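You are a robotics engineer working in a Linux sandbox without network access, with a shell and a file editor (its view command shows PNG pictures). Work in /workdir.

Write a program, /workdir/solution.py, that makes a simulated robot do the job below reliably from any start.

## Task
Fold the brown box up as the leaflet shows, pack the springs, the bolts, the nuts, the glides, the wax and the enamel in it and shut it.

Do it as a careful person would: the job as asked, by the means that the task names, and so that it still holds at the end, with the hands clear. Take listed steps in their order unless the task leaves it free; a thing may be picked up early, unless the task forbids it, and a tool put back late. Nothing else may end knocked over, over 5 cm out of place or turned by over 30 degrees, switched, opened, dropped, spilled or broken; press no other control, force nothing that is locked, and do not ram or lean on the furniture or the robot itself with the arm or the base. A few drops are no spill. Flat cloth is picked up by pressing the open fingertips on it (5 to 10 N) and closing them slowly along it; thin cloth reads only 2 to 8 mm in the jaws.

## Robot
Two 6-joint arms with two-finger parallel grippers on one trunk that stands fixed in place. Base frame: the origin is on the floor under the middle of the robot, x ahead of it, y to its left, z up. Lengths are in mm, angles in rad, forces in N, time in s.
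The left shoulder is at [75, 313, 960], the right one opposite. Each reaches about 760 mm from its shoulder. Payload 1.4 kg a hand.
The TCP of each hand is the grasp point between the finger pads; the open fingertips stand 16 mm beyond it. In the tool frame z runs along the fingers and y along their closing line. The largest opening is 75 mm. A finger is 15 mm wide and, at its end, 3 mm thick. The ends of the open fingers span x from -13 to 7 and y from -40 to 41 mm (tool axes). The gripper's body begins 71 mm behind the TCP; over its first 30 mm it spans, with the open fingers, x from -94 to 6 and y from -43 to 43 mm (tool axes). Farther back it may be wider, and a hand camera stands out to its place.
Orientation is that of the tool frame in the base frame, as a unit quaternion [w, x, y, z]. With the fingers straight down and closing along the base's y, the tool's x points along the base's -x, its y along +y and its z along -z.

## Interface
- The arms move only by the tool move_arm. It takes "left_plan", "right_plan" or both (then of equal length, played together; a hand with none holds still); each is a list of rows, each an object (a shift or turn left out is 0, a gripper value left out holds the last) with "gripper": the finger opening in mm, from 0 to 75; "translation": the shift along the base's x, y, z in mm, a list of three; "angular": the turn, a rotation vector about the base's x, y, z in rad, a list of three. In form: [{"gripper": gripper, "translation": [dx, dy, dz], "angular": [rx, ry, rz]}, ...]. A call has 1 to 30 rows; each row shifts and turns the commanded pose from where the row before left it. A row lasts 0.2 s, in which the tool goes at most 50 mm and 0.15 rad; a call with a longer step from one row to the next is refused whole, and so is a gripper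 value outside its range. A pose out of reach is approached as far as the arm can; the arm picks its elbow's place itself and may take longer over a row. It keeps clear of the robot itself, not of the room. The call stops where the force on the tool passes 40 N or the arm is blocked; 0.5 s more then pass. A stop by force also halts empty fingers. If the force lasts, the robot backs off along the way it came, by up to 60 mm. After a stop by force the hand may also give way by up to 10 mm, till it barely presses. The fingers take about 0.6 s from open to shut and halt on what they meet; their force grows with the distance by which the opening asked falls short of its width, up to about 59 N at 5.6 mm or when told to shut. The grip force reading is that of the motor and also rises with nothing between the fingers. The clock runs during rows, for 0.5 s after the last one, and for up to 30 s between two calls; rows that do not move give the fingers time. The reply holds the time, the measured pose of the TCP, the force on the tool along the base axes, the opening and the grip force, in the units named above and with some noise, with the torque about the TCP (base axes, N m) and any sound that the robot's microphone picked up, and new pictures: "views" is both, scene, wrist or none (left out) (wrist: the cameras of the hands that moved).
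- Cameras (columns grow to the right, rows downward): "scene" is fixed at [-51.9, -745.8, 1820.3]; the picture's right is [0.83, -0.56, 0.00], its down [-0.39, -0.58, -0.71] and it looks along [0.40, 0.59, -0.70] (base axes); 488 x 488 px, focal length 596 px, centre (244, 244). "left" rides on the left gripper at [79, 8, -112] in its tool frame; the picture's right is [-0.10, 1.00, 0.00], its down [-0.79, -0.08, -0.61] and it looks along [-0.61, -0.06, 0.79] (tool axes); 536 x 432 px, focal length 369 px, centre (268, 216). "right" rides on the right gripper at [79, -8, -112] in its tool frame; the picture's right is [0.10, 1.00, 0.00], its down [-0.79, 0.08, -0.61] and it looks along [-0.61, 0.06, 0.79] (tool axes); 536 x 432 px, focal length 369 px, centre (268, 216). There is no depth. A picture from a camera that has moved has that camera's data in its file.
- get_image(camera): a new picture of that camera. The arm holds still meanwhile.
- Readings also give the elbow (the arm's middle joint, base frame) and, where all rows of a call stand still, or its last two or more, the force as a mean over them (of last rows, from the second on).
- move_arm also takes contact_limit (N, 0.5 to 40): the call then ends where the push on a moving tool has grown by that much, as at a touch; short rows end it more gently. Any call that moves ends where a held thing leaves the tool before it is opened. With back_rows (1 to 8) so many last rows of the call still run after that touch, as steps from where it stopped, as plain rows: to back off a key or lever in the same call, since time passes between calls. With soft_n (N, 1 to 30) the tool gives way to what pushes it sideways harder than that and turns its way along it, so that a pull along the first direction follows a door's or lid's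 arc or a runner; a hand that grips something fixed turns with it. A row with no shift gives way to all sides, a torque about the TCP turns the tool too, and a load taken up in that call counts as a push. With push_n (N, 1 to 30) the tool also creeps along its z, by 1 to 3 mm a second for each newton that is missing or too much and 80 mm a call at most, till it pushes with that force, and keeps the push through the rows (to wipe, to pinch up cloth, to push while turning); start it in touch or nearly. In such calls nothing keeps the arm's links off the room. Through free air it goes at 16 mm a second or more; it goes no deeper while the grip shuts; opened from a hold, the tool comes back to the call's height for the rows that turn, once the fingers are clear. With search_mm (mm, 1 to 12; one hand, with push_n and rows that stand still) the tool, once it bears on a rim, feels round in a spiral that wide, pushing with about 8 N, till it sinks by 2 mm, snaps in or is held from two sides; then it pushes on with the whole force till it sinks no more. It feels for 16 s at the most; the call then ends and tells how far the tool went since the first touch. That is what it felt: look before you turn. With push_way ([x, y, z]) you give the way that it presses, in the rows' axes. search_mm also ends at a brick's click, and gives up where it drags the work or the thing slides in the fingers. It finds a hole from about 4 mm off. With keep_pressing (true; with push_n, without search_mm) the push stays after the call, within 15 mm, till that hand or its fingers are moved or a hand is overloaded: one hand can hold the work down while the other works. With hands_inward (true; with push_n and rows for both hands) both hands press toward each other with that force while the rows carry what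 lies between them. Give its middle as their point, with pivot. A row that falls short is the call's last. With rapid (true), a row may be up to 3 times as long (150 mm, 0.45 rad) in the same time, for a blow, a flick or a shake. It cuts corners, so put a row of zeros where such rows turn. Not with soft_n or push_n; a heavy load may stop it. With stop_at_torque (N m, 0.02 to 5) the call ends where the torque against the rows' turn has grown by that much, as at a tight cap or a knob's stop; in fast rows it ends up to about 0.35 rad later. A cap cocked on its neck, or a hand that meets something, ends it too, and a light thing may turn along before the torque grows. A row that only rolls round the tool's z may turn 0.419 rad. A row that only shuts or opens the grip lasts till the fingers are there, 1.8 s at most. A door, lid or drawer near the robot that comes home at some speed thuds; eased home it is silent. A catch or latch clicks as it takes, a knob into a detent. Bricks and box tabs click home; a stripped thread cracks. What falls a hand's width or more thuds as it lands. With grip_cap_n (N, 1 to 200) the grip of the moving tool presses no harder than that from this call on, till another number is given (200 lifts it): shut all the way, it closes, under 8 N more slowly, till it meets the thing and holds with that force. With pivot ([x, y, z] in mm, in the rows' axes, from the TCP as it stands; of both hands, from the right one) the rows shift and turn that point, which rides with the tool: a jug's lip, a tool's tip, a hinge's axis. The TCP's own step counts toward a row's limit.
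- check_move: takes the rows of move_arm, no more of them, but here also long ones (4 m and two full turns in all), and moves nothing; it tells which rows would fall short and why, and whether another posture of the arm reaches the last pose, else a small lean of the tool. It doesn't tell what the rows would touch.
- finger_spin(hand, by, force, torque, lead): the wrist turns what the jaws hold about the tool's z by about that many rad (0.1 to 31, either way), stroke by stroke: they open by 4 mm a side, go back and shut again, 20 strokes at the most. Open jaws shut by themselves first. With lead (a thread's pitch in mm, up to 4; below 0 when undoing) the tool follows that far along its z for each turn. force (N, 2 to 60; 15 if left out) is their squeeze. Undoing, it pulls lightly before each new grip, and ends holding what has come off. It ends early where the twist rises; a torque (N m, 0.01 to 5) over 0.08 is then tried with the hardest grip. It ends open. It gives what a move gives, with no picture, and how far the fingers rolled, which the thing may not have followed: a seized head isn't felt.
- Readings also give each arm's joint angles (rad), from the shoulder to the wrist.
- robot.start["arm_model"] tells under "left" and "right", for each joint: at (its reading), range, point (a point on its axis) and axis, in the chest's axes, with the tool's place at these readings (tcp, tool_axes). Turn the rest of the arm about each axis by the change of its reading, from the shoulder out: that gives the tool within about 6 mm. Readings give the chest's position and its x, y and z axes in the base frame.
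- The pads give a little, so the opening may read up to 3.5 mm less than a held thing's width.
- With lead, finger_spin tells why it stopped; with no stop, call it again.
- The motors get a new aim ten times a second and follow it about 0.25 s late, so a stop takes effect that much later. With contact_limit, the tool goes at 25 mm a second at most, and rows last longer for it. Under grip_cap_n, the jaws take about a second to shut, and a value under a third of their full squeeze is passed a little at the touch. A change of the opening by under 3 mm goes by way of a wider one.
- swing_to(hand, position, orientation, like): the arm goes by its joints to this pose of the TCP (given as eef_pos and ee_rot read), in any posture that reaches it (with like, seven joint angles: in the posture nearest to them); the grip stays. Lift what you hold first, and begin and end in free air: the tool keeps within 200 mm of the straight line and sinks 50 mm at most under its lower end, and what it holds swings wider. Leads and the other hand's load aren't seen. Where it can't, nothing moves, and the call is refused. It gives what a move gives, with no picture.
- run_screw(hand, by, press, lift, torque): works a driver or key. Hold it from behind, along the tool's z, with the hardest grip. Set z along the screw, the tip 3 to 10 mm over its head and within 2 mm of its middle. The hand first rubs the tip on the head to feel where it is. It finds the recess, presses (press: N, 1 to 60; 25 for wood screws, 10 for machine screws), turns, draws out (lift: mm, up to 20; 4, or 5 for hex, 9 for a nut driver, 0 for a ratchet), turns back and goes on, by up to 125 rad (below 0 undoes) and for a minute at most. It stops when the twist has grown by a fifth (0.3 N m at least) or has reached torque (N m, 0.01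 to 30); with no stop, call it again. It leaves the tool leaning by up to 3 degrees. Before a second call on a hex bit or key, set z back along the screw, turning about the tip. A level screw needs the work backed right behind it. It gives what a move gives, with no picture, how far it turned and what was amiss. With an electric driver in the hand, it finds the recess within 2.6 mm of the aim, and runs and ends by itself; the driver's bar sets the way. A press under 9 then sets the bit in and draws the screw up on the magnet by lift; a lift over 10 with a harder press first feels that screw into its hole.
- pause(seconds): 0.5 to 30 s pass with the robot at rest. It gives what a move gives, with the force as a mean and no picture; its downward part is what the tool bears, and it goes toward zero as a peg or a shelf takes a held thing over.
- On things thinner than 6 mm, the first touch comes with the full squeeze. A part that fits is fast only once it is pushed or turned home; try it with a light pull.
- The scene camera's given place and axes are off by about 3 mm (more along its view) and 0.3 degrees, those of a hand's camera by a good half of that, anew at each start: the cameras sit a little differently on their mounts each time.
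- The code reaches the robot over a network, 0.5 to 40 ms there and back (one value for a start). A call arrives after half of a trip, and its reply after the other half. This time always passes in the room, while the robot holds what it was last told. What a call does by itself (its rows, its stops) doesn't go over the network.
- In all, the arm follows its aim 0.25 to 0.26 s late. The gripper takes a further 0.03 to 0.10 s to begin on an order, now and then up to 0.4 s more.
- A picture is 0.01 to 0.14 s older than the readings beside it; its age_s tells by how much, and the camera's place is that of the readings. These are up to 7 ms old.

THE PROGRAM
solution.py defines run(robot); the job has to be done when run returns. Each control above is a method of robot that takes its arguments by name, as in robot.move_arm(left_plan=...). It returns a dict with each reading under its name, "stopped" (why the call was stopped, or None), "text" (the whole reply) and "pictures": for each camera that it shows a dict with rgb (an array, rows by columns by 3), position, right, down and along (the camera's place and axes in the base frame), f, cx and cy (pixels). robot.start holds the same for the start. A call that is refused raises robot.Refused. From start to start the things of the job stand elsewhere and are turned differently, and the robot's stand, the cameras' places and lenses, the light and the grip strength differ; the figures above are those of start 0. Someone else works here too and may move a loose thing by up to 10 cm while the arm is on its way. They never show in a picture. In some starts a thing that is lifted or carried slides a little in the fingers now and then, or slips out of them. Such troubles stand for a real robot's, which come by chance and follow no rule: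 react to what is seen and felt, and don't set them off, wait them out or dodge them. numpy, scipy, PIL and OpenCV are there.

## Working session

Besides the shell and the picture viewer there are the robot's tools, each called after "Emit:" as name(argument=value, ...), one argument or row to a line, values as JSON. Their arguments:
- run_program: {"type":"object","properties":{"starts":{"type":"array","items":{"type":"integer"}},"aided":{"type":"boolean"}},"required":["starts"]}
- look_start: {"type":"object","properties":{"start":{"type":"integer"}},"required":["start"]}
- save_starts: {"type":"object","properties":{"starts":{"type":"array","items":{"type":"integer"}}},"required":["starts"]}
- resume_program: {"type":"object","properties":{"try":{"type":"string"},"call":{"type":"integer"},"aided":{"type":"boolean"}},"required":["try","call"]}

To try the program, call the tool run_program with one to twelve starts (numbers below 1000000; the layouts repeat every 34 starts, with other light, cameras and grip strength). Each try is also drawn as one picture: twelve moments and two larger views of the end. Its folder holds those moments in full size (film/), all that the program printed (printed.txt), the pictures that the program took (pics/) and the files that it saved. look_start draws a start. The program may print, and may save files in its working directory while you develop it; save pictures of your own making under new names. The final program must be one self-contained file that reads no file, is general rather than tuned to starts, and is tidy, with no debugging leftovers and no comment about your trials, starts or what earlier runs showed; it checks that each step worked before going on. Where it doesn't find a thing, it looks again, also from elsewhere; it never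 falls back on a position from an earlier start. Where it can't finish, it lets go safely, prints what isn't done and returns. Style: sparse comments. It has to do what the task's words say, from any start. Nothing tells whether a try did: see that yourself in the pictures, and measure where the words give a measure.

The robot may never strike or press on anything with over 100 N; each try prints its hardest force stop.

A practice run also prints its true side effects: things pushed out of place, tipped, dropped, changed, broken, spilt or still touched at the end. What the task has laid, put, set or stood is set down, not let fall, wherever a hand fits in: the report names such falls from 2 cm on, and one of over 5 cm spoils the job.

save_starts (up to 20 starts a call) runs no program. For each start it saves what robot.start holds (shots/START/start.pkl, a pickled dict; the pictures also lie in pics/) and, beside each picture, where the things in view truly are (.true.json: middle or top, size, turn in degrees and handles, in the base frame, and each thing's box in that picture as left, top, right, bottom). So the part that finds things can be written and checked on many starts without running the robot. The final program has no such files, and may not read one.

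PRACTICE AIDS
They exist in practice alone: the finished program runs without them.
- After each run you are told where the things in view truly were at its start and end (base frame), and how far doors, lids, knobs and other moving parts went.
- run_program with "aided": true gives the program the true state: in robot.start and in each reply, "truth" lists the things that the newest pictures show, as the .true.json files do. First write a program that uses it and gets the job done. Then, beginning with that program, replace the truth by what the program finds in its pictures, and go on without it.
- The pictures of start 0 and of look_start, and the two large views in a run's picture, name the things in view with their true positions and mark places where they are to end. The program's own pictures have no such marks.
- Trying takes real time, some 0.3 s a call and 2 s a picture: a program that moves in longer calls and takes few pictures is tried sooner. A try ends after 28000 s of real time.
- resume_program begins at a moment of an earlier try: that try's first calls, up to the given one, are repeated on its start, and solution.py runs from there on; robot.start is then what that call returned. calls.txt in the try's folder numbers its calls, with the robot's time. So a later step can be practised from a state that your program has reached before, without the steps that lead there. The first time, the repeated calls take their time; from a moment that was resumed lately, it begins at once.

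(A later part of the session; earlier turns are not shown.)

```bash
cd /workdir/dev; cat plan.py aided.py main.py harness.py
```

```text
class Planner:
    """Rates hand poses by the room (mm) that they leave to joint limits, the robot's stand, the leaflet and the box."""

    def __init__(self, rig, board):
        self.rig, self.board = rig, board

    def room(self, s, w, placed, skip=(), clear_of_tip=34):
        rig = self.rig
        q, tau, margin = rig.joints(s, w, 1)
        if margin < 0:
            return margin * 100 - 20, None
        aimed = q + tau / STIFF
        cloud = arm_balls(s, q, w.grip)
        if w.force.any():
            cloud = np.r_[cloud, arm_balls(s, aimed, w.grip)]
            margin = min(margin, ik(s, *fk(s, aimed))[1])
        stand = (np.hypot(np.maximum(cloud[:, 0] - 162, 0), np.maximum(cloud[:, 2] - 893, 0)) - cloud[:, 3]).min()
        hand = hand_cloud(w.grip)
        hand = hand[hand[:, 2] < 16 - clear_of_tip] @ w.R.T + w.tcp()
        world = hand @ rig.F.T + rig.o - self.board
        leaflet = (200 + .3 * world[:, 2] - world[:, 0])[abs(world[:, 1]) < 260].min(initial=99)
        room = min(margin * 100, stand - 6, leaflet - 5, hand[:, 2].min() - 3, panel_gap(hand, placed, skip) - 2)
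        return room, cloud

    def rate(self, s, path, **kw):
        """Least room along a list of (way, panel frames), and the points that the arm sweeps."""
        least, clouds = 15, []
        for w, placed in path:
            room, cloud = self.room(s, w, placed, **kw)
            least = min(least, room)
            if cloud is None or least < -5:
                return min(least, -6), None
            clouds.append(cloud)
        return least, np.concatenate(clouds)

    def best(self, options, **kw):
        """options: (cost, side, path, payload); gives the workable ones, best first, with room and swept points."""
        rated = []
        for cost, s, path, payload in sorted(options, key=lambda o: o[0]):
            if len(rated) >= 24 and 15 - cost < sorted(r[0] for r in rated)[-24]:
                break
            room, cloud = self.rate(s, path, **kw)
            if cloud is not None:
                rated.append((room - cost, room, cost, s, cloud, payload))
        return sorted(rated, key=lambda r: -r[0])

    def holds(self, s, spots, shapes, force):
        """Ways of pressing a closed hand on one of the spots, clear of the box in all its shapes."""
        out = []
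        for spot in spots:
            away = self.rig.F.T @ (self.rig.F @ spot + self.rig.o - (60, 300 * SIGN[s], 0))
            bearing = np.degrees(np.arctan2(away[1], away[0]))
            for tilt, off in [(0, 0)] + [(t, o) for t in (15, 28, 38, 47) for o in (-70, -35, 0, 35, 70)]:
                for roll in (-90, -45, 0, 45, 90):
                    R = swivel(np.cross(level(bearing + off), UP), tilt) @ aim(-UP, level(bearing + 180 + roll))
                    if R[2, 0] > .3:
                        continue
                    w = Way(spot, R, 0, (0, 0, -force), (-6 * np.clip(R[2, 0] * 8, -1, 1), 0, 16))
                    room, cloud = self.room(s, w, shapes[0], clear_of_tip=20)
                    if room > 0:
                        hand = hand_cloud(0)
                        hand = hand[hand[:, 2] < -4] @ R.T + w.tcp()
                        room = min(room, 15, *[panel_gap(hand, placed) - 2 for placed in shapes])
                        out.append((room, tilt / 15, w, cloud))
        return out

    def pair(self, options, spots, shapes, force, **kw):
        """The best worker out of the options, with a way for the other hand to hold the blank meanwhile.

        spots(payload) lists (cost, place) for the holding hand."""
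        best, known = (-1e9,), {}
        for score, room, cost, s, cloud, payload in self.best(options, **kw)[:24]:
            if score < best[0]:
                break
            for price, spot in spots(payload):
                key = (s, *spot)
                if score - price < best[0]:
                    continue
                if key not in known:
                    known[key] = self.holds(OTHER[s], [vec(*spot)], shapes, force)
                for space, lean, w, points in known[key]:
                    if min(room, space) - cost - price - lean > best[0]:
                        apart = (ball_gap(cloud, points) - 12) / 1.5
                        least = min(room, space, apart)
                        best = max(best, (least - cost - price - lean - 20 * (least < 0), least, s, payload, w), key=lambda b: b[0])
        if len(best) == 1 or best[1] < -3:
            raise Trouble('no room for the hands')
        return best[1:]


NAMES = {'near': 'right side', 'far': 'left side', 'front': 'front wall', 'top': 'wall top', 'inner': 'inner wall', 'back': 'back wall', 'lid': 'lid', 'flap': 'lid flap',
         'near wing': 'right lid wing', 'far wing': 'left lid wing', **{f'{a} {e} ear': f'{b} {e} ear' for a, b in (('near', 'right'), ('far', 'left')) for e in ('front', 'back')}}


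def look(self, s):
    rig = self.rig
    rig.last = self.robot.move_arm(**{s + '_plan': [{}]}, views='both')
    T = self.robot.truth
    was = dict(self.angle)
    for k, n in NAMES.items():
        if n in T: self.angle[k] = T[n]['now']
    b = T['brown box']
    print(self.robot.n, 'look', b['centre'], b['yaw'], b['tilt'], {k: v for k, v in self.angle.items() if abs(v - was[k]) > .6})
    rig.o, rig.F = vec(*b['centre'][:2], 751), rz(np.radians(b['yaw'] + 180))


Job.look = look


def dev_job(robot):
    job = Job(robot)
    if STATE:
        job.__dict__.update(STATE['job']); job.rig.__dict__.update(STATE['rig']); job.rig.__dict__.pop('lost', 0)
    else:
        b = robot.truth['brown box']
        job.board = job.rig.o = vec(*b['centre'][:2], 751)
        job.rig.F = rz(np.radians(b['yaw'] + 180))
        job.rig.cal = {s: vec(*CALS[{410: 1, 360: 11}[b['centre'][0]]][s]) for s in SIGN}
    return job


def play(job, steps):
    names = list(steps)
    for name in names[names.index(STATE['label']) + 1 if STATE else 0:]:
        steps[name]()
        job.robot.mark(name, state=dict(n=job.robot.n, truth=job.robot.truth, label=name, job={k: v for k, v in job.__dict__.items() if k not in ('robot', 'rig')},
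                                        rig={k: v for k, v in job.rig.__dict__.items() if k not in ('robot', 'last', 'goal')}))
        print('== checkpoint', name, job.robot.n)


def redo(job):
    for s in SIGN: job.rig.pin(s, job.rig.read(s))
    job.park('right'); job.park('left'); job.look('right')
    if job.angle['near wing'] < 5:
        job.raise_edge('near wing', (100, 80))
        job.fold_over('near wing', (125, 100), 156)


def run(robot):
    job = dev_job(robot)
    across = (150, 125, 100)
    play(job, dict(
        far_up=lambda: job.raise_edge('far', across),
        near_up=lambda: job.raise_edge('near', across),
        far_over=lambda: job.fold_over('far', across),
        near_over=lambda: job.fold_over('near', across),
        ear1=lambda: job.fold_ear('far front ear'),
        ear2=lambda: job.fold_ear('near back ear'),
        ear3=lambda: job.fold_ear('near front ear'),
        ear4=lambda: job.fold_ear('far back ear'),
        seat1=lambda: job.seat_side('far'),
        seat2=lambda: job.seat_side('near'),
        inner_up=lambda: job.raise_edge('front', (140, 115), top=36, force=6, enough=7),
        front=job.roll_front,
        wing1_up=lambda: job.raise_edge('far wing', (125, 100)),
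        wing2_up=lambda: job.raise_edge('near wing', (100, 80)),
        flap_up=lambda: job.raise_edge('flap', (100, 125)),
        wing1_over=lambda: job.fold_over('far wing', (125, 100), 156),
        wing2_over=lambda: job.fold_over('near wing', (125, 100), 156),
        flap_over=lambda: job.fold_over('flap', (125, 100), 130),
        redo=lambda: redo(job),
        lift=job.lift_lid,
        shut=lambda: (job.shut_lid(), job.tuck(), job.__dict__.pop('lid_way'), job.__dict__.pop('lid_hold')),
    ))


import pickle as _pk


class _Logged:
    def __init__(self, robot):
        self._r = robot
        self.start = robot.start
        self.Refused = robot.Refused
        self._f = open('log.pkl', 'wb')
        self.n = 0
        self.truth = {}
        if STATE: self.n, self.truth = STATE['n'], STATE['truth']
        self._note('start', {}, robot.start)

    def _note(self, name, kw, out):
        o = dict(out)
        o['pictures'] = {c: {**{k: v for k, v in p.items() if k != 'rgb'}, 'png': cv2.imencode('.png', p['rgb'])[1]}
                         for c, p in out.get('pictures', {}).items()}
        self.last_truth = out.get('truth', []) or []
        for t in self.last_truth:
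            self.truth[t['name'].replace('brown box ', '')] = t
        _pk.dump((self.n, name, kw, o), self._f)
        self._f.flush()
        for k in out:
            if 'sound' in k or 'heard' in k: print('   HEARD', self.n, k, out[k])

    def mark(self, label, **data):
        _pk.dump((self.n, 'mark', dict(label=label, **data), {}), self._f)
        self._f.flush()

    def __getattr__(self, name):
        fn = getattr(self._r, name)

        def call(**kw):
            out = fn(**kw)
            self.n += 1
            self._note(name, kw, out)
            return out
        return call


def checkpoint(rig, label):
    rig.robot.mark(label, state=dict(n=rig.robot.n, truth=rig.robot.truth, label=label, rig={k: v for k, v in rig.__dict__.items() if k not in ('robot', 'last', 'goal')}))
    print('== checkpoint', label, rig.robot.n)


def stages(rig, *steps):
    names = [f.__name__ for f in steps]
    if STATE: rig.__dict__.update(STATE['rig'])
    for f in steps[names.index(STATE['label']) + 1 if STATE else 0:]:
        f(rig)
        checkpoint(rig, f.__name__)


_run = run


def run(robot):
    np.set_printoptions(precision=1, suppress=True, linewidth=200)
    _run(_Logged(robot))
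```

```bash
cd /workdir/dev; cat steps.py
```

```text
def lowest_corner(R):
    return -6 * np.clip(R[2, 0] * 8, -1, 1)


class Job:
    def __init__(self, robot):
        self.robot = robot
        self.rig = Rig(robot)
        self.angle = {name: 0. for name in PARTS}
        self.board = vec(0, 0, 0)

    @property
    def planner(self):
        return Planner(self.rig, self.board)

    def shape(self, **changes):
        return frames({**self.angle, **changes})

    def rest_way(self, s):
        p = self.rig.F.T @ (vec(300, 500 * SIGN[s], 930) - self.rig.o)
        return Way(p, self.rig.F.T @ DOWN)

    def aside(self, s, w):
        """The same pose, moved toward the arm's own side of the table."""
        rig = self.rig
        p = rig.F @ w.p + rig.o - (60, 300 * SIGN[s], 0)
        shift = SIGN[s] * np.clip(-SIGN[s] * p[1] - 40, 0, 150)
        yaw = np.arctan2(p[1] + shift, p[0]) - np.arctan2(p[1], p[0])
        return w.but(p=w.p + rig.F[1] * shift, R=rz(yaw) @ w.R)

    def travel(self, s, w, height=100, **kw):
        """Up, out to the arm's own side, across, and in again to a pose above w."""
        rig = self.rig
        now = rig.here(s)
        start = now.by(UP * max(0, height - now.p[2]))
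        end = w.slack().but(p=w.tcp() + w.R @ TIP, at=TIP)
        end = end.by(UP * max(0, height - end.p[2]))
        ways = [start]
        for _ in range(2):
            a, b = (self.aside(s, start), self.aside(s, end)) if _ else (start, end)
            q0, q1 = rig.joints(s, a)[0], rig.joints(s, b)[0]
            n = int(abs(q1 - q0).max() / .25) + 1
            ways = [start, a]
            for k in range(1, n):
                p, R = fk(s, q0 + (q1 - q0) * k / n)
                p = rig.F.T @ (p + R @ TIP - rig.o)
                ways.append(Way((*p[:2], a.p[2] + (b.p[2] - a.p[2]) * k / n), rig.F.T @ R, w.grip))
            ways += [b, end]
            other = arm_balls(OTHER[s], rig.q(OTHER[s]))
            gaps = [ball_gap(arm_balls(s, rig.joints(s, v, 1)[0]), other) for v in ways]
            if min(gaps) > min(gaps[0], gaps[-1], 60) - 2:
                break
        return rig.go({s: [v for v, u in zip(ways, ways[1:] + [None]) if v is not u]}, **kw)

    def park(self, s):
        if np.linalg.norm(self.rig.here(s).p - self.rest_way(s).p) > 25:
            self.travel(s, self.rest_way(s))

    def hold(self, s, w):
        self.park(OTHER[s])
        self.travel(s, w, grip_cap_n=10)
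        self.rig.reach(s, w.slack().by(UP * 8), tol=2, step=25)
        self.rig.go({s: [w.slack(), w]}, step=6, rot=.04, rest=2)

    def unhold(self, s, w):
        self.park(OTHER[s])
        self.rig.go({s: [w.slack(), w.slack().by(UP * 15)]}, step=8, rot=.05)

    def lean_on(self, s, ways, held, **kw):
        """Moves the working hand while the holding hand takes up half of its sideways push."""
        hands = {s: ways, OTHER[s]: [held.but(force=held.force - w.force * (.5, .5, 0)) for w in ways]}
        for _ in range(6):
            if self.rig.go(hands, **{'step': 6, 'rot': .05, **kw}):
                return
            if not self.rig.slipped:
                break
            hands = {side: path[-1:] for side, path in hands.items()}
        raise Trouble('stopped')

    def trace(self, s, way, marks, held, cap=8, bear=8):
        """Follows a path against the card, adding the sideways push that it takes and riding up over what bears too hard."""
        rig, extra, lift = self.rig, vec(0, 0, 0), 0
        for a, b in zip(marks, marks[1:]):
            ways = [way(k).by(UP * lift) for k in np.linspace(a, b, 3)[1:]]
            self.lean_on(s, [w.but(force=w.force + extra) for w in ways], held, step=4, rest=1)
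            w = ways[-1]
            if b % 2 == 0 or b > 12: rig.show(f'{b:.0f} extra {extra} lift {lift:.1f}', s)
            lag = (w.p - rig.here(s, w.at, True).p) * (1, 1, 0)
            if np.linalg.norm(lag) > 22:
                raise Trouble('the card does not give')
            total = w.force + extra + .15 * lag
            extra = total * min(1, cap / np.hypot(*total[:2]).clip(.1)) ** vec(1, 1, 0) - w.force
            lift = max(0, lift + (-rig.push(s, w.at)[2] - bear) / 3)
        return w.but(force=w.force + extra)

    def flap_options(self, name, make, marks, shape_at, places, tilts):
        """Closed-finger poses along a flap's crease: make(place, R, tilt) gives the way for each fold angle."""
        u = crease(self.angle, name)[1]
        axis = np.cross(u, UP)
        shapes = {deg: shape_at(deg) for deg in marks}
        for s in SIGN:
            for place in places:
                for facing in (1, -1):
                    for lean in (0, -12, 12, -24, 24):
                        for tilt in tilts:
                            way = make(place, swivel(u, lean) @ aim(-UP, axis * facing), tilt)
                            yield abs(lean) / 6 + abs(tilt - tilts[0]) / 3 + abs(place) / 40, s, [(way(deg), shapes[deg]) for deg in marks] + [(way(marks[0], 0).by(UP * 100), shapes[marks[0]])], (place, way)

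    def hold_spots(self, name, depths):
        H, u, _ = crease(self.angle, name)
        axis = np.cross(u, UP)

        def spots(payload):
            for depth in depths:
                for across in (0, -30, 30, -60, 60):
                    if abs(across - payload[0]) <= 45:
                        yield abs(across - payload[0]) / 8, tuple(np.round(H - u * depth + axis * across + UP * 1.5, 1))
        return spots

    def pressed_to(self, s, name):
        """The angle to which the closed hand, where it now is, holds a flap."""
        H, u, n = crease(self.angle, name)
        w = self.rig.here(s, loaded=True)
        P = np.r_[SKIN, SKIN * (1, -1, 1)] @ w.R.T + w.tcp() - H
        r = np.hypot(P @ u, P @ n)
        return np.degrees(np.arctan2(P @ n, P @ u) + 1.5 / r)[r < span(name) + 1].max(initial=0)

    def raise_edge(self, name, depths, top=32, force=8, enough=9):
        """Lifts a flat flap by its cut edge. The finger leans ahead of the card, or the edge would slip off its tip."""
        H, u, _ = crease(self.angle, name)
        axis, L = np.cross(u, UP), span(name)
        ahead = -5
        if name == 'front':
            L, ahead = 109.5, 2

        def make(place, R0, tilt):
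            def way(deg, f=force, down=0, bite=2.5):
                edge = H + axis * place + swivel(axis, deg) @ (L * u + 1.5 * UP)
                at = (lowest_corner(R0), -np.sign(R0[:, 1] @ u) * (2.5 + .21 * bite), 16 - bite)
                return Way(edge, swivel(axis, max(tilt, deg + ahead)) @ R0, 0, -u * f - UP * down, at)
            return way

        def shape_at(deg):
            return self.shape(**{name: deg})
        options = self.flap_options(name, make, (0, top), shape_at, (0, -25, 25) if name == 'front' else (0, -30, 30, -60, 60), (6, 12, 18, 24))
        room, s, (place, way), held = self.planner.pair(options, self.hold_spots(name, depths), [shape_at(0)], 20, skip=[name, 'top', 'inner'])
        print('raise', name, s, f'room {room:.1f} place', place, 'z', way(0).R[:, 2] * 57, 'x', way(0).R[:, 0], 'hold', held.p, held.R[:, 2] * 57, held.R[:, 0])
        rig = self.rig
        self.hold(OTHER[s], held)
        self.travel(s, way(0).by(u * 7), grip_cap_n=10)
        self.look(s)
        for _ in range(4):
            Q, t = self.shape()['inner' if name == 'front' else name]
            bite = min(9, (Q @ (H + L * u + 1.5 * UP) + t)[2] - .5)
            start = np.degrees(np.arcsin((bite - 2.5) / L))
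            rig.reach(s, way(start, 0, 0, bite).by(u * 7 + UP * 6), step=20); rig.show('pre', s)
            self.lean_on(s, [way(start, 0, down, bite).by(u * 6) for down in (0, 3)], held, step=3, rest=2)
            self.lean_on(s, [way(start, force + 1, 3, bite)], held, rest=3); rig.show('push', s)
            for a, deg in zip(np.linspace(start, top, 4), np.linspace(start, top, 4)[1:]):
                self.lean_on(s, [way(k, force, 0, bite) for k in ((a + deg) / 2, deg)], held, step=3, rot=.03, rest=2); rig.show(f'{deg:.0f}', s)
                if (rig.here(s, rig.goal[s].at, True).p - way(deg).p) @ u < -12:
                    self.lean_on(s, [way(deg, 0).by(UP * 15), way(deg, 0).by(UP * 15 + u * 14)], held)
                    break
            else:
                rig.wait(8)
                back = [way(deg * k, f * force, 0, bite) for k, f in ((.8, .6), (.6, .3), (.45, 0))]
                self.lean_on(s, back + [back[-1].by(u * 12), back[-1].by(u * 14 + UP * 25)], held, step=5, rot=.04)
            self.look(s)
            if self.angle[name] > enough:
                break
        self.unhold(OTHER[s], held)

    def fold_over(self, name, depths, final=153):
        """Pushes a raised flap up and over, far enough for it to spring back to upright."""
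        H, u, _ = crease(self.angle, name)
        axis, L, start = np.cross(u, UP), span(name), self.angle[name]
        bite = min(15, L * np.sin(np.radians(start)) - 1.5)

        def make(place, R0, tilt):
            x, face = lowest_corner(R0), -np.sign(R0[:, 1] @ u)
            flat = 102 + tilt

            def way(deg, f=1):
                Q, R = swivel(axis, deg), swivel(axis, tilt) @ R0
                force = f * np.interp(deg, (70, 100, 150), (5, 3.5, 3)) * (Q @ UP if deg > 90 else -u)
                if deg > flat:
                    return Way(H + axis * place + Q @ ((L - np.interp(deg - flat, (5, 30), (bite, 15))) * u - 1.5 * UP), R, 0, force, (x, face * 3, 16))
                return Way(H + axis * place + Q @ (L * u - 1.5 * UP), R, 0, force, (x, face * (3 + .21 * bite), 16 - bite))
            return way

        def shape_at(deg):
            return self.shape(**{name: deg})
        options = self.flap_options(name, make, (start, 90, final), shape_at, (0, -30, 30, -60, 60), (0, 8, 16, 24))
        room, s, (place, way), held = self.planner.pair(options, self.hold_spots(name, depths), [shape_at(90), shape_at(final)], 18, skip=[name])
        print('over', name, s, f'room {room:.1f} place', place, 'z', way(0).R[:, 2] * 57, 'x', way(0).R[:, 0], 'hold', held.p, held.R[:, 2] * 57, held.R[:, 0])
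        rig = self.rig
        self.hold(OTHER[s], held)
        self.travel(s, way(start).by(u * 9), grip_cap_n=10)
        self.look(s)
        rig.reach(s, way(start, 0).by(u * 9 + UP), step=20, tol=1.5); rig.show('pre', s)
        self.lean_on(s, [way(start, 0), way(start)], held, rest=1)
        now, extra, dwell = start, vec(0, 0, 0), [8, 4, 2, 1]
        for _ in range(28):
            deg = min(final, now + 13)
            ways = [way(k) for k in ((now + deg) / 2, deg)]
            self.lean_on(s, [w.but(force=w.force + extra) for w in ways], held, step=4, rest=1)
            if self.pressed_to(s, name) > final - 3:
                rig.wait(dwell.pop())
            w, now = ways[-1], max(start, self.pressed_to(s, name))
            rig.show(f'{deg:.0f} now {now:.0f} extra {extra}', s)
            if not dwell:
                break
            total = w.force + extra + (w.p - rig.here(s, w.at, True).p) * (.15, .15, 1.5 * (now > 115))
            extra = np.r_[total[:2] * min(1, 10 / np.hypot(*total[:2])), np.clip(total[2], -15, 3)] - w.force
        rig.show(f'dwelt {self.pressed_to(s, name):.1f}', s)
        self.look(s)
        self.lean_on(s, [way(deg, (deg - 90) / 90) for deg in np.linspace(final - 8, 90, 5)] + [way(90, 0).by(u * 14), way(90, 0).by(u * 14 + UP * 40)], held, step=10)
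        self.look(s)
        self.unhold(OTHER[s], held)

    def fold_ear(self, name, final=142):
        side, hinge, u, _ = PARTS[name]
        m, n, start = np.sign(hinge[0]), u[1], self.angle[name]
        shapes = {}

        def shape_at(deg):
            if deg not in shapes:
                shapes[deg] = self.shape(**{name: deg})
            return shapes[deg]

        def options():
            for s in SIGN:
                for yaw in range(0, 360, 30):
                    for tilt, toward in [(0, 0)] + [(t, b) for t in (15, 30) for b in (45, 90, 135, 180)]:
                        lead = level(toward) * (-m, -n, 0)
                        R = swivel(np.cross(lead, UP), tilt) @ aim(-UP, level(yaw))

                        def way(deg, f=1, R=R):
                            spot = m * np.interp(deg, (90, final), (130, 113)), hinge[1] + n * 49
                            return touching(shape_at(deg), name, spot, R, f * (deg - start) / 100)
                        path = [(way(deg), shape_at(deg)) for deg in (final, 90, start)]
                        high = (2 * path[0][0].p[2] + path[1][0].p[2]) / 3 - 18
                        yield high / 4 + tilt / 20, s, path, way
        spots = [(0, (x, -n * y, 3)) for x in (0, -m * 40) for y in (0, 40)]
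        room, s, way, held = self.planner.pair(options(), lambda _: spots, [shape_at(90), shape_at(final)], 18, skip=[name], clear_of_tip=0)
        print('ear', name, s, f'room {room:.1f} z', way(0).R[:, 2] * 57, 'x', way(0).R[:, 0], 'contact', way(90).p[2], way(final).p[2], 'hold', held.p, held.R[:, 2] * 57, held.R[:, 0])
        rig = self.rig
        self.hold(OTHER[s], held)
        out = -shape_at(start)[name][0][:, 2]
        self.travel(s, way(start).by(out * 9), grip_cap_n=10)
        self.look(s)
        rig.reach(s, way(start).by(out * 9), step=20, tol=2); rig.show('pre', s)
        self.lean_on(s, [way(deg) for deg in np.linspace(start, final, 13)[1:]], held, rest=2); rig.show('over', s)
        rig.wait(12)
        self.look(s)
        self.lean_on(s, [way(deg, max(0, deg - 90) / 60) for deg in np.linspace(final - 10, 70, 8)] + [way(70, 0).by(UP * 50)], held, step=10)
        self.look(s)
        self.unhold(OTHER[s], held)

    def roll_front(self):
        """Pushes the raised inner wall up and over the ears; the outer finger takes the front wall along, and the jaws shut on both."""
        rig = self.rig
        Y = vec(0, 1, 0)
        front, bend = self.angle['front'], self.angle['top'] + self.angle['inner']
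        Q, t = self.shape()['inner']
        depth = min(16, (Q @ (0, 206.3, 0) + t)[2] - 4)
        # front wall, both top creases, tilt, opening, push along y and z
        marks = np.array([(front, bend, 10, 0, -2, 0), (front + 12, bend + 12, 18, 0, -3, 0), (55, 16, 28, 0, -2, 1), (90, 14, 30, 0, -2, 0), (91, 30, 30, 32, -3, -1), (91, 50, 32, 60, -3, -2),
                          (91, 72, 32, 56, -2, -3), (90, 92, 28, 48, -2, -4), (90, 114, 12, 44, -1, -4), (90, 134, 0, 36, -1, -3), (90, 148, -11, 32, -1, -1)], float)
        marks[:, :2] = np.maximum(marks[:, :2], marks[0, :2])

        def shape_at(k):
            a, b = [np.interp(k, range(len(marks)), marks[:, i]) for i in (0, 1)]
            top = min(max(b / 2, b - 12), 90)
            return self.shape(front=a, top=top, inner=b - top)

        def make(place, R0):
            face = -np.sign(R0[1, 1])

            def way(k):
                _, _, tilt, grip, fy, fz = [np.interp(k, range(len(marks)), c) for c in marks.T]
                R, (Q, t) = rx(-np.radians(tilt)) @ R0, shape_at(k)['inner']
                grip = 4 * round(grip / 4)
                if np.degrees(np.arctan2(Q[2, 1], Q[1, 1])) % 360 < 102 - tilt:
                    return Way(Q @ (place, 206.3, 0) + t, R, grip, (0, fy, fz), (lowest_corner(R0), face * (grip / 2 + 3 + .21 * depth), 16 - depth))
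                return Way(Q @ (place, 206.3 - depth, -1.5) + t, R, grip, (0, fy, fz), (lowest_corner(R0), face * (grip / 2 + 1.5), 14.5))
            return way
        half = self.shape(front=90, top=90)

        def options():
            for s in SIGN:
                for place in (0, -25, 25):
                    for facing in (1, -1):
                        for lean in (0, -12, 12, -24, 24):
                            way = make(place, swivel(Y, lean) @ aim(-UP, (facing, 0, 0)))
                            yield abs(lean) / 6 + abs(place) / 10, s, [(way(k), shape_at(k)) for k in (0, 3, 6, 10)], way
        spots = [(0, (x, y, 3)) for x in (0, -30, 30) for y in (-45, -20)]
        room, s, way, held = self.planner.pair(options(), lambda _: spots, [half], 20, skip=['inner', 'top', 'front'])
        print('front', s, f'room {room:.1f} z', way(0).R[:, 2] * 57, 'x', way(0).R[:, 0], way(0).p, 'hold', held.p, held.R[:, 2] * 57, held.R[:, 0])
        self.hold(OTHER[s], held)
        self.travel(s, way(0).by(Y * 9), grip_cap_n=30)
        self.look(s)
        rig.reach(s, way(0).slack().by(Y * 9), step=20, tol=1.5); rig.show('pre', s)
        end = self.trace(s, way, np.r_[0:6:.5, 6:10.1:.25], held)
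        upright = rx(np.radians(-11)) @ end.R

        def astride(lean, grip):
            return Way((end.p[0], 97.8, 55), rx(np.radians(lean)) @ upright, 0, at=(0, np.sign(upright[1, 1]) * grip / 2, -16))
        rig.sounds.clear()
        for _ in range(3):
            self.lean_on(s, [astride(13, 28).but(grip=30)], held, rest=2)
            self.lean_on(s, [astride(13, 24)], held, rest=6, grip_cap_n=25); rig.show('shut', s); self.look(s)
            self.lean_on(s, [astride(1 + 12 * k, 9 + 15 * k) for k in np.linspace(1, 0, 9)[1:]], held, rest=2); rig.show(f'rolled {rig.last[s + "_grip_width"]}', s); self.look(s)
            self.lean_on(s, [astride(1, 9)], held, rest=8, grip_cap_n=4); self.look(s)
            self.lean_on(s, [astride(1, 9).by(-UP * 8)], held, step=2, rest=2); rig.show('down', s); self.look(s)
            if rig.sounds.count('click') >= 2:
                break
        free = astride(0, 9).but(grip=30)
        self.lean_on(s, [free], held, rest=3)
        self.lean_on(s, [free.by(UP * 45)], held, step=15)
        top = Way((end.p[0], 92.9, 56.5), upright, 0)
        rig.reach(s, top.by(UP * 6))
        self.lean_on(s, [top, top.but(force=(0, 0, -15))], held, step=2, rest=5); rig.show('press', s); self.look(s)
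        self.lean_on(s, [top, top.by(UP * 20)], held)
        self.look(s)
        self.unhold(OTHER[s], held)

    def seat_side(self, side):
        """Presses on the top edge of an ear till it stands on the floor, which brings its side wall upright."""
        rig, m = self.rig, np.sign(PARTS[side][1][0])
        now, upright = self.shape(), self.shape(**{side: 91})

        def options():
            for s in SIGN:
                for end, n in (('front', 1), ('back', -1)):
                    name = f'{side} {end} ear'
                    for facing in (1, -1):
                        for tilt in (0, -15, 15):
                            R = ry(np.radians(tilt)) @ aim(-UP, (0, facing, 0))
                            ways = [Way(Q @ (m * 152.8, n * 122, 1.5) + t, R, 0) for Q, t in (now[name], upright[name])]
                            yield abs(tilt) / 5 + abs(self.angle[name] - 90) / 3, s, [(ways[1], upright)], ways
        _, room, _, s, _, (above, down) = self.planner.best(options())[0]
        print('seat', side, s, room, above.p, down.p)
        self.park(OTHER[s])
        self.travel(s, above, grip_cap_n=10)
        rig.reach(s, above.by(UP * 6), tol=1.5, step=20)
        rig.go({s: [above, down.but(force=(0, 0, -5))]}, step=3, rest=6); rig.show('seated', s)
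        self.look(s)
        rig.go({s: [down, down.by(UP * 25)]}, step=5)
        self.look(s)

    def on_front_wall(self):
        """The left hand's press on the top of the front wall, leaning out of the lid's way."""
        def options():
            for place in (0, -35, 35):
                for facing in (1, -1):
                    for lean in (0, -12, 12, -24, 24):
                        R0 = ry(np.radians(lean)) @ aim(-UP, (facing, 0, 0))
                        w = Way((place, 92.5, 56.6), rx(np.radians(-25)) @ R0, 0, (0, -4, -20), (lowest_corner(R0), np.sign(R0[1, 1]) * 3, 16))
                        tuck = Way((place, 80, 62), rx(np.radians(-10)) @ R0, 0)
                        yield abs(lean) / 6 + abs(place) / 20, 'left', [(w, {}), (tuck, {})], (w, R0)
        _, room, _, _, cloud, (w, R0) = self.planner.best(options())[0]
        print('front hold', room, w.p, w.R[:, 2] * 57, w.R[:, 0])
        return w, R0, cloud

    def best_beside(self, options, cloud, **kw):
        rated = [(min(room, (ball_gap(cloud, points) - 12) / 1.5) - cost, payload) for _, room, cost, _, points, payload in self.planner.best(options, **kw)]
        print('beside', max(r[0] for r in rated))
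        return max(rated, key=lambda r: r[0])[1]

    def lift_lid(self, top=60):
        """Lifts the lid by a wing, far enough for it to stay off the board."""
        rig, s = self.rig, 'right'
        held, _, cloud = self.on_front_wall()

        def options():
            for facing in (1, -1):
                for lean in (0, -8, 8):
                    for tilt in (0, 10, 20):
                        def way(deg, grip=0, R0=ry(np.radians(lean + self.angle['near wing'] - 90)) @ aim(-UP, (0, facing, 0)), tilt=tilt):
                            Q, t = self.shape(back=deg, lid=0)['near wing']
                            return Way(Q @ (-128, -262, 1.5) + t, rx(-np.radians(tilt * deg / top)) @ R0, grip, at=(0, 0, 8))
                        yield abs(lean) / 3, s, [(way(deg), self.shape(back=deg, lid=0)) for deg in (0, top / 2, top)], way
        way = self.best_beside(options(), cloud, skip=['near wing'], clear_of_tip=20)
        start = self.angle['back']
        self.hold('left', held)
        self.travel(s, way(start, 30), grip_cap_n=8)
        self.look(s)
        w = way(start, 30)
        rig.reach(s, w.by(-w.R[:, 2] * 35), step=20, tol=2)
        rig.reach(s, w, step=10, tol=2); rig.show('pre', s)
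        rig.go({s: way(start)}, rest=7); print('grip', rig.last[s + '_grip_width'])
        for a in (0, 1):
            rig.go({s: [way(deg) for deg in np.linspace(top / 2 * a, top / 2 * (a + 1), 7)[1:]]}, step=12, rot=.06, rest=2); rig.show('lift', s)
            self.look(s)
        rig.wait(8)
        rig.go({s: [way(deg) for deg in np.linspace(top, top * .55, 5)[1:]]}, step=15, rot=.08, rest=1)
        w = way(top * .55, 40)
        rig.go({s: w}, rest=3)
        rig.go({s: w.by(UP * 100)}, step=20)
        self.look(s)

    def shut_lid(self):
        """Pushes the lid up and over with one finger, the other backing the box, while the left hand tucks the flap in."""
        rig, s = self.rig, 'right'
        held, R0, cloud = self.on_front_wall()
        start = 8

        def shape_at(deg):
            return self.shape(back=min(deg, 90), lid=max(deg - 90, 0))

        def options():
            for place in (0, -20, 20):
                for facing in (1, -1):
                    for lean in (0, -12, 12, -24, 24):
                        def way(deg, f=1, x=held.p[0] + place, R0=ry(np.radians(lean)) @ aim(-UP, (facing, 0, 0))):
                            reach = np.interp(deg, (45, 110), (165, 60))
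                            R = rx(np.radians(np.interp(deg, (15, 50, 158, 180), (48, 37, 37, 22)))) @ R0
                            grip = 8 * round(np.interp(deg, (50, 110), (0, 9)))
                            return touching(shape_at(deg), 'lid', (x, -149.7 - reach), R, f * 200 / (reach + 53 * (deg < 90)), grip=grip)
                        yield abs(lean) / 6 + abs(place) / 10, s, [(way(deg), {}) for deg in (start, 60, 90, 120, 160, 180)], way
        way = self.best_beside(options(), cloud)
        if np.linalg.norm(rig.here('left', held.at).p - held.p) > 8:
            self.hold('left', held)
        first = way(start, 0)
        self.park(s)
        self.travel(s, first.by((0, -70, 0)), height=80, grip_cap_n=60)
        rig.go({s: [first.by((0, -70, 0)), first]}, step=20, rest=2); rig.show('pre', s)
        for a, b in ((start, 50), (50, 110), (110, 140), (140, 156)):
            rig.go({s: [way(deg) for deg in np.linspace(a, b, 10)[1:]]}, step=15, rest=2); rig.show(f'{b}', s)
            self.look(s)
        self.lid_way, self.lid_hold = way, (held, R0)

    def tuck(self):
        rig, s = self.rig, 'right'
        way, (held, R0) = self.lid_way, self.lid_hold

        def finger(deg, f, out=0):
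            hinge = crease({**self.angle, 'back': 90, 'lid': deg - 90}, 'flap')[0]
            return Way((held.p[0], hinge[1] + 1.5 + out, hinge[2] - 26), rx(np.radians(-10)) @ R0, 0, (0, -f, 0), (lowest_corner(R0), -np.sign(R0[1, 1]) * 3, 16))

        def both(deg, f, out=0):
            w = way(deg)
            return {'left': finger(deg, f, out), s: w.but(force=w.force + (0, f, 0))}
        rig.go({'left': [held.slack(), held.slack().by((0, 25, 8)), finger(161, 0, 38)]}, step=8, rest=1)
        rig.go(both(161, 0, 38), step=3, rest=3); rig.show('161', s); self.look('left')
        rig.go(both(161, 1, 18), step=5, rest=1)
        rig.go(both(161, 7), step=4, rest=4); rig.show('in', s); rig.show('in', 'left'); self.look('left')
        for deg in (165, 168.5):
            rig.go(both(deg, 7), step=2, rest=3); rig.show('in', s); rig.show('in', 'left'); self.look('left')
        rig.go(both(169, 0, 25), step=6, rest=2); self.look('left')
        w = way(180, 2.5)
        rig.go({s: [way(175, 2), w]}, step=2, rest=3); rig.show('shut', s); self.look('left')
        press = Way((held.p[0], 70, 56.1), R0, 0, (0, 0, -3))
        rig.go({'left': [finger(169, 0, 25).by(UP * 25), press.slack().by(UP * 25), press]}, step=5, rest=3); rig.show('press', 'left'); self.look('left')
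        rig.wait(20)
        rig.go({s: [w.slack(), w.slack().by((0, -15, 15)), w.slack().by((0, -60, 80))]}, step=8); self.look('left')
        rig.go({'left': [press.slack().by(UP * 20), press.slack().by(UP * 150)]}, step=8); self.look('left')
        rig.wait(10); self.look('left')
```

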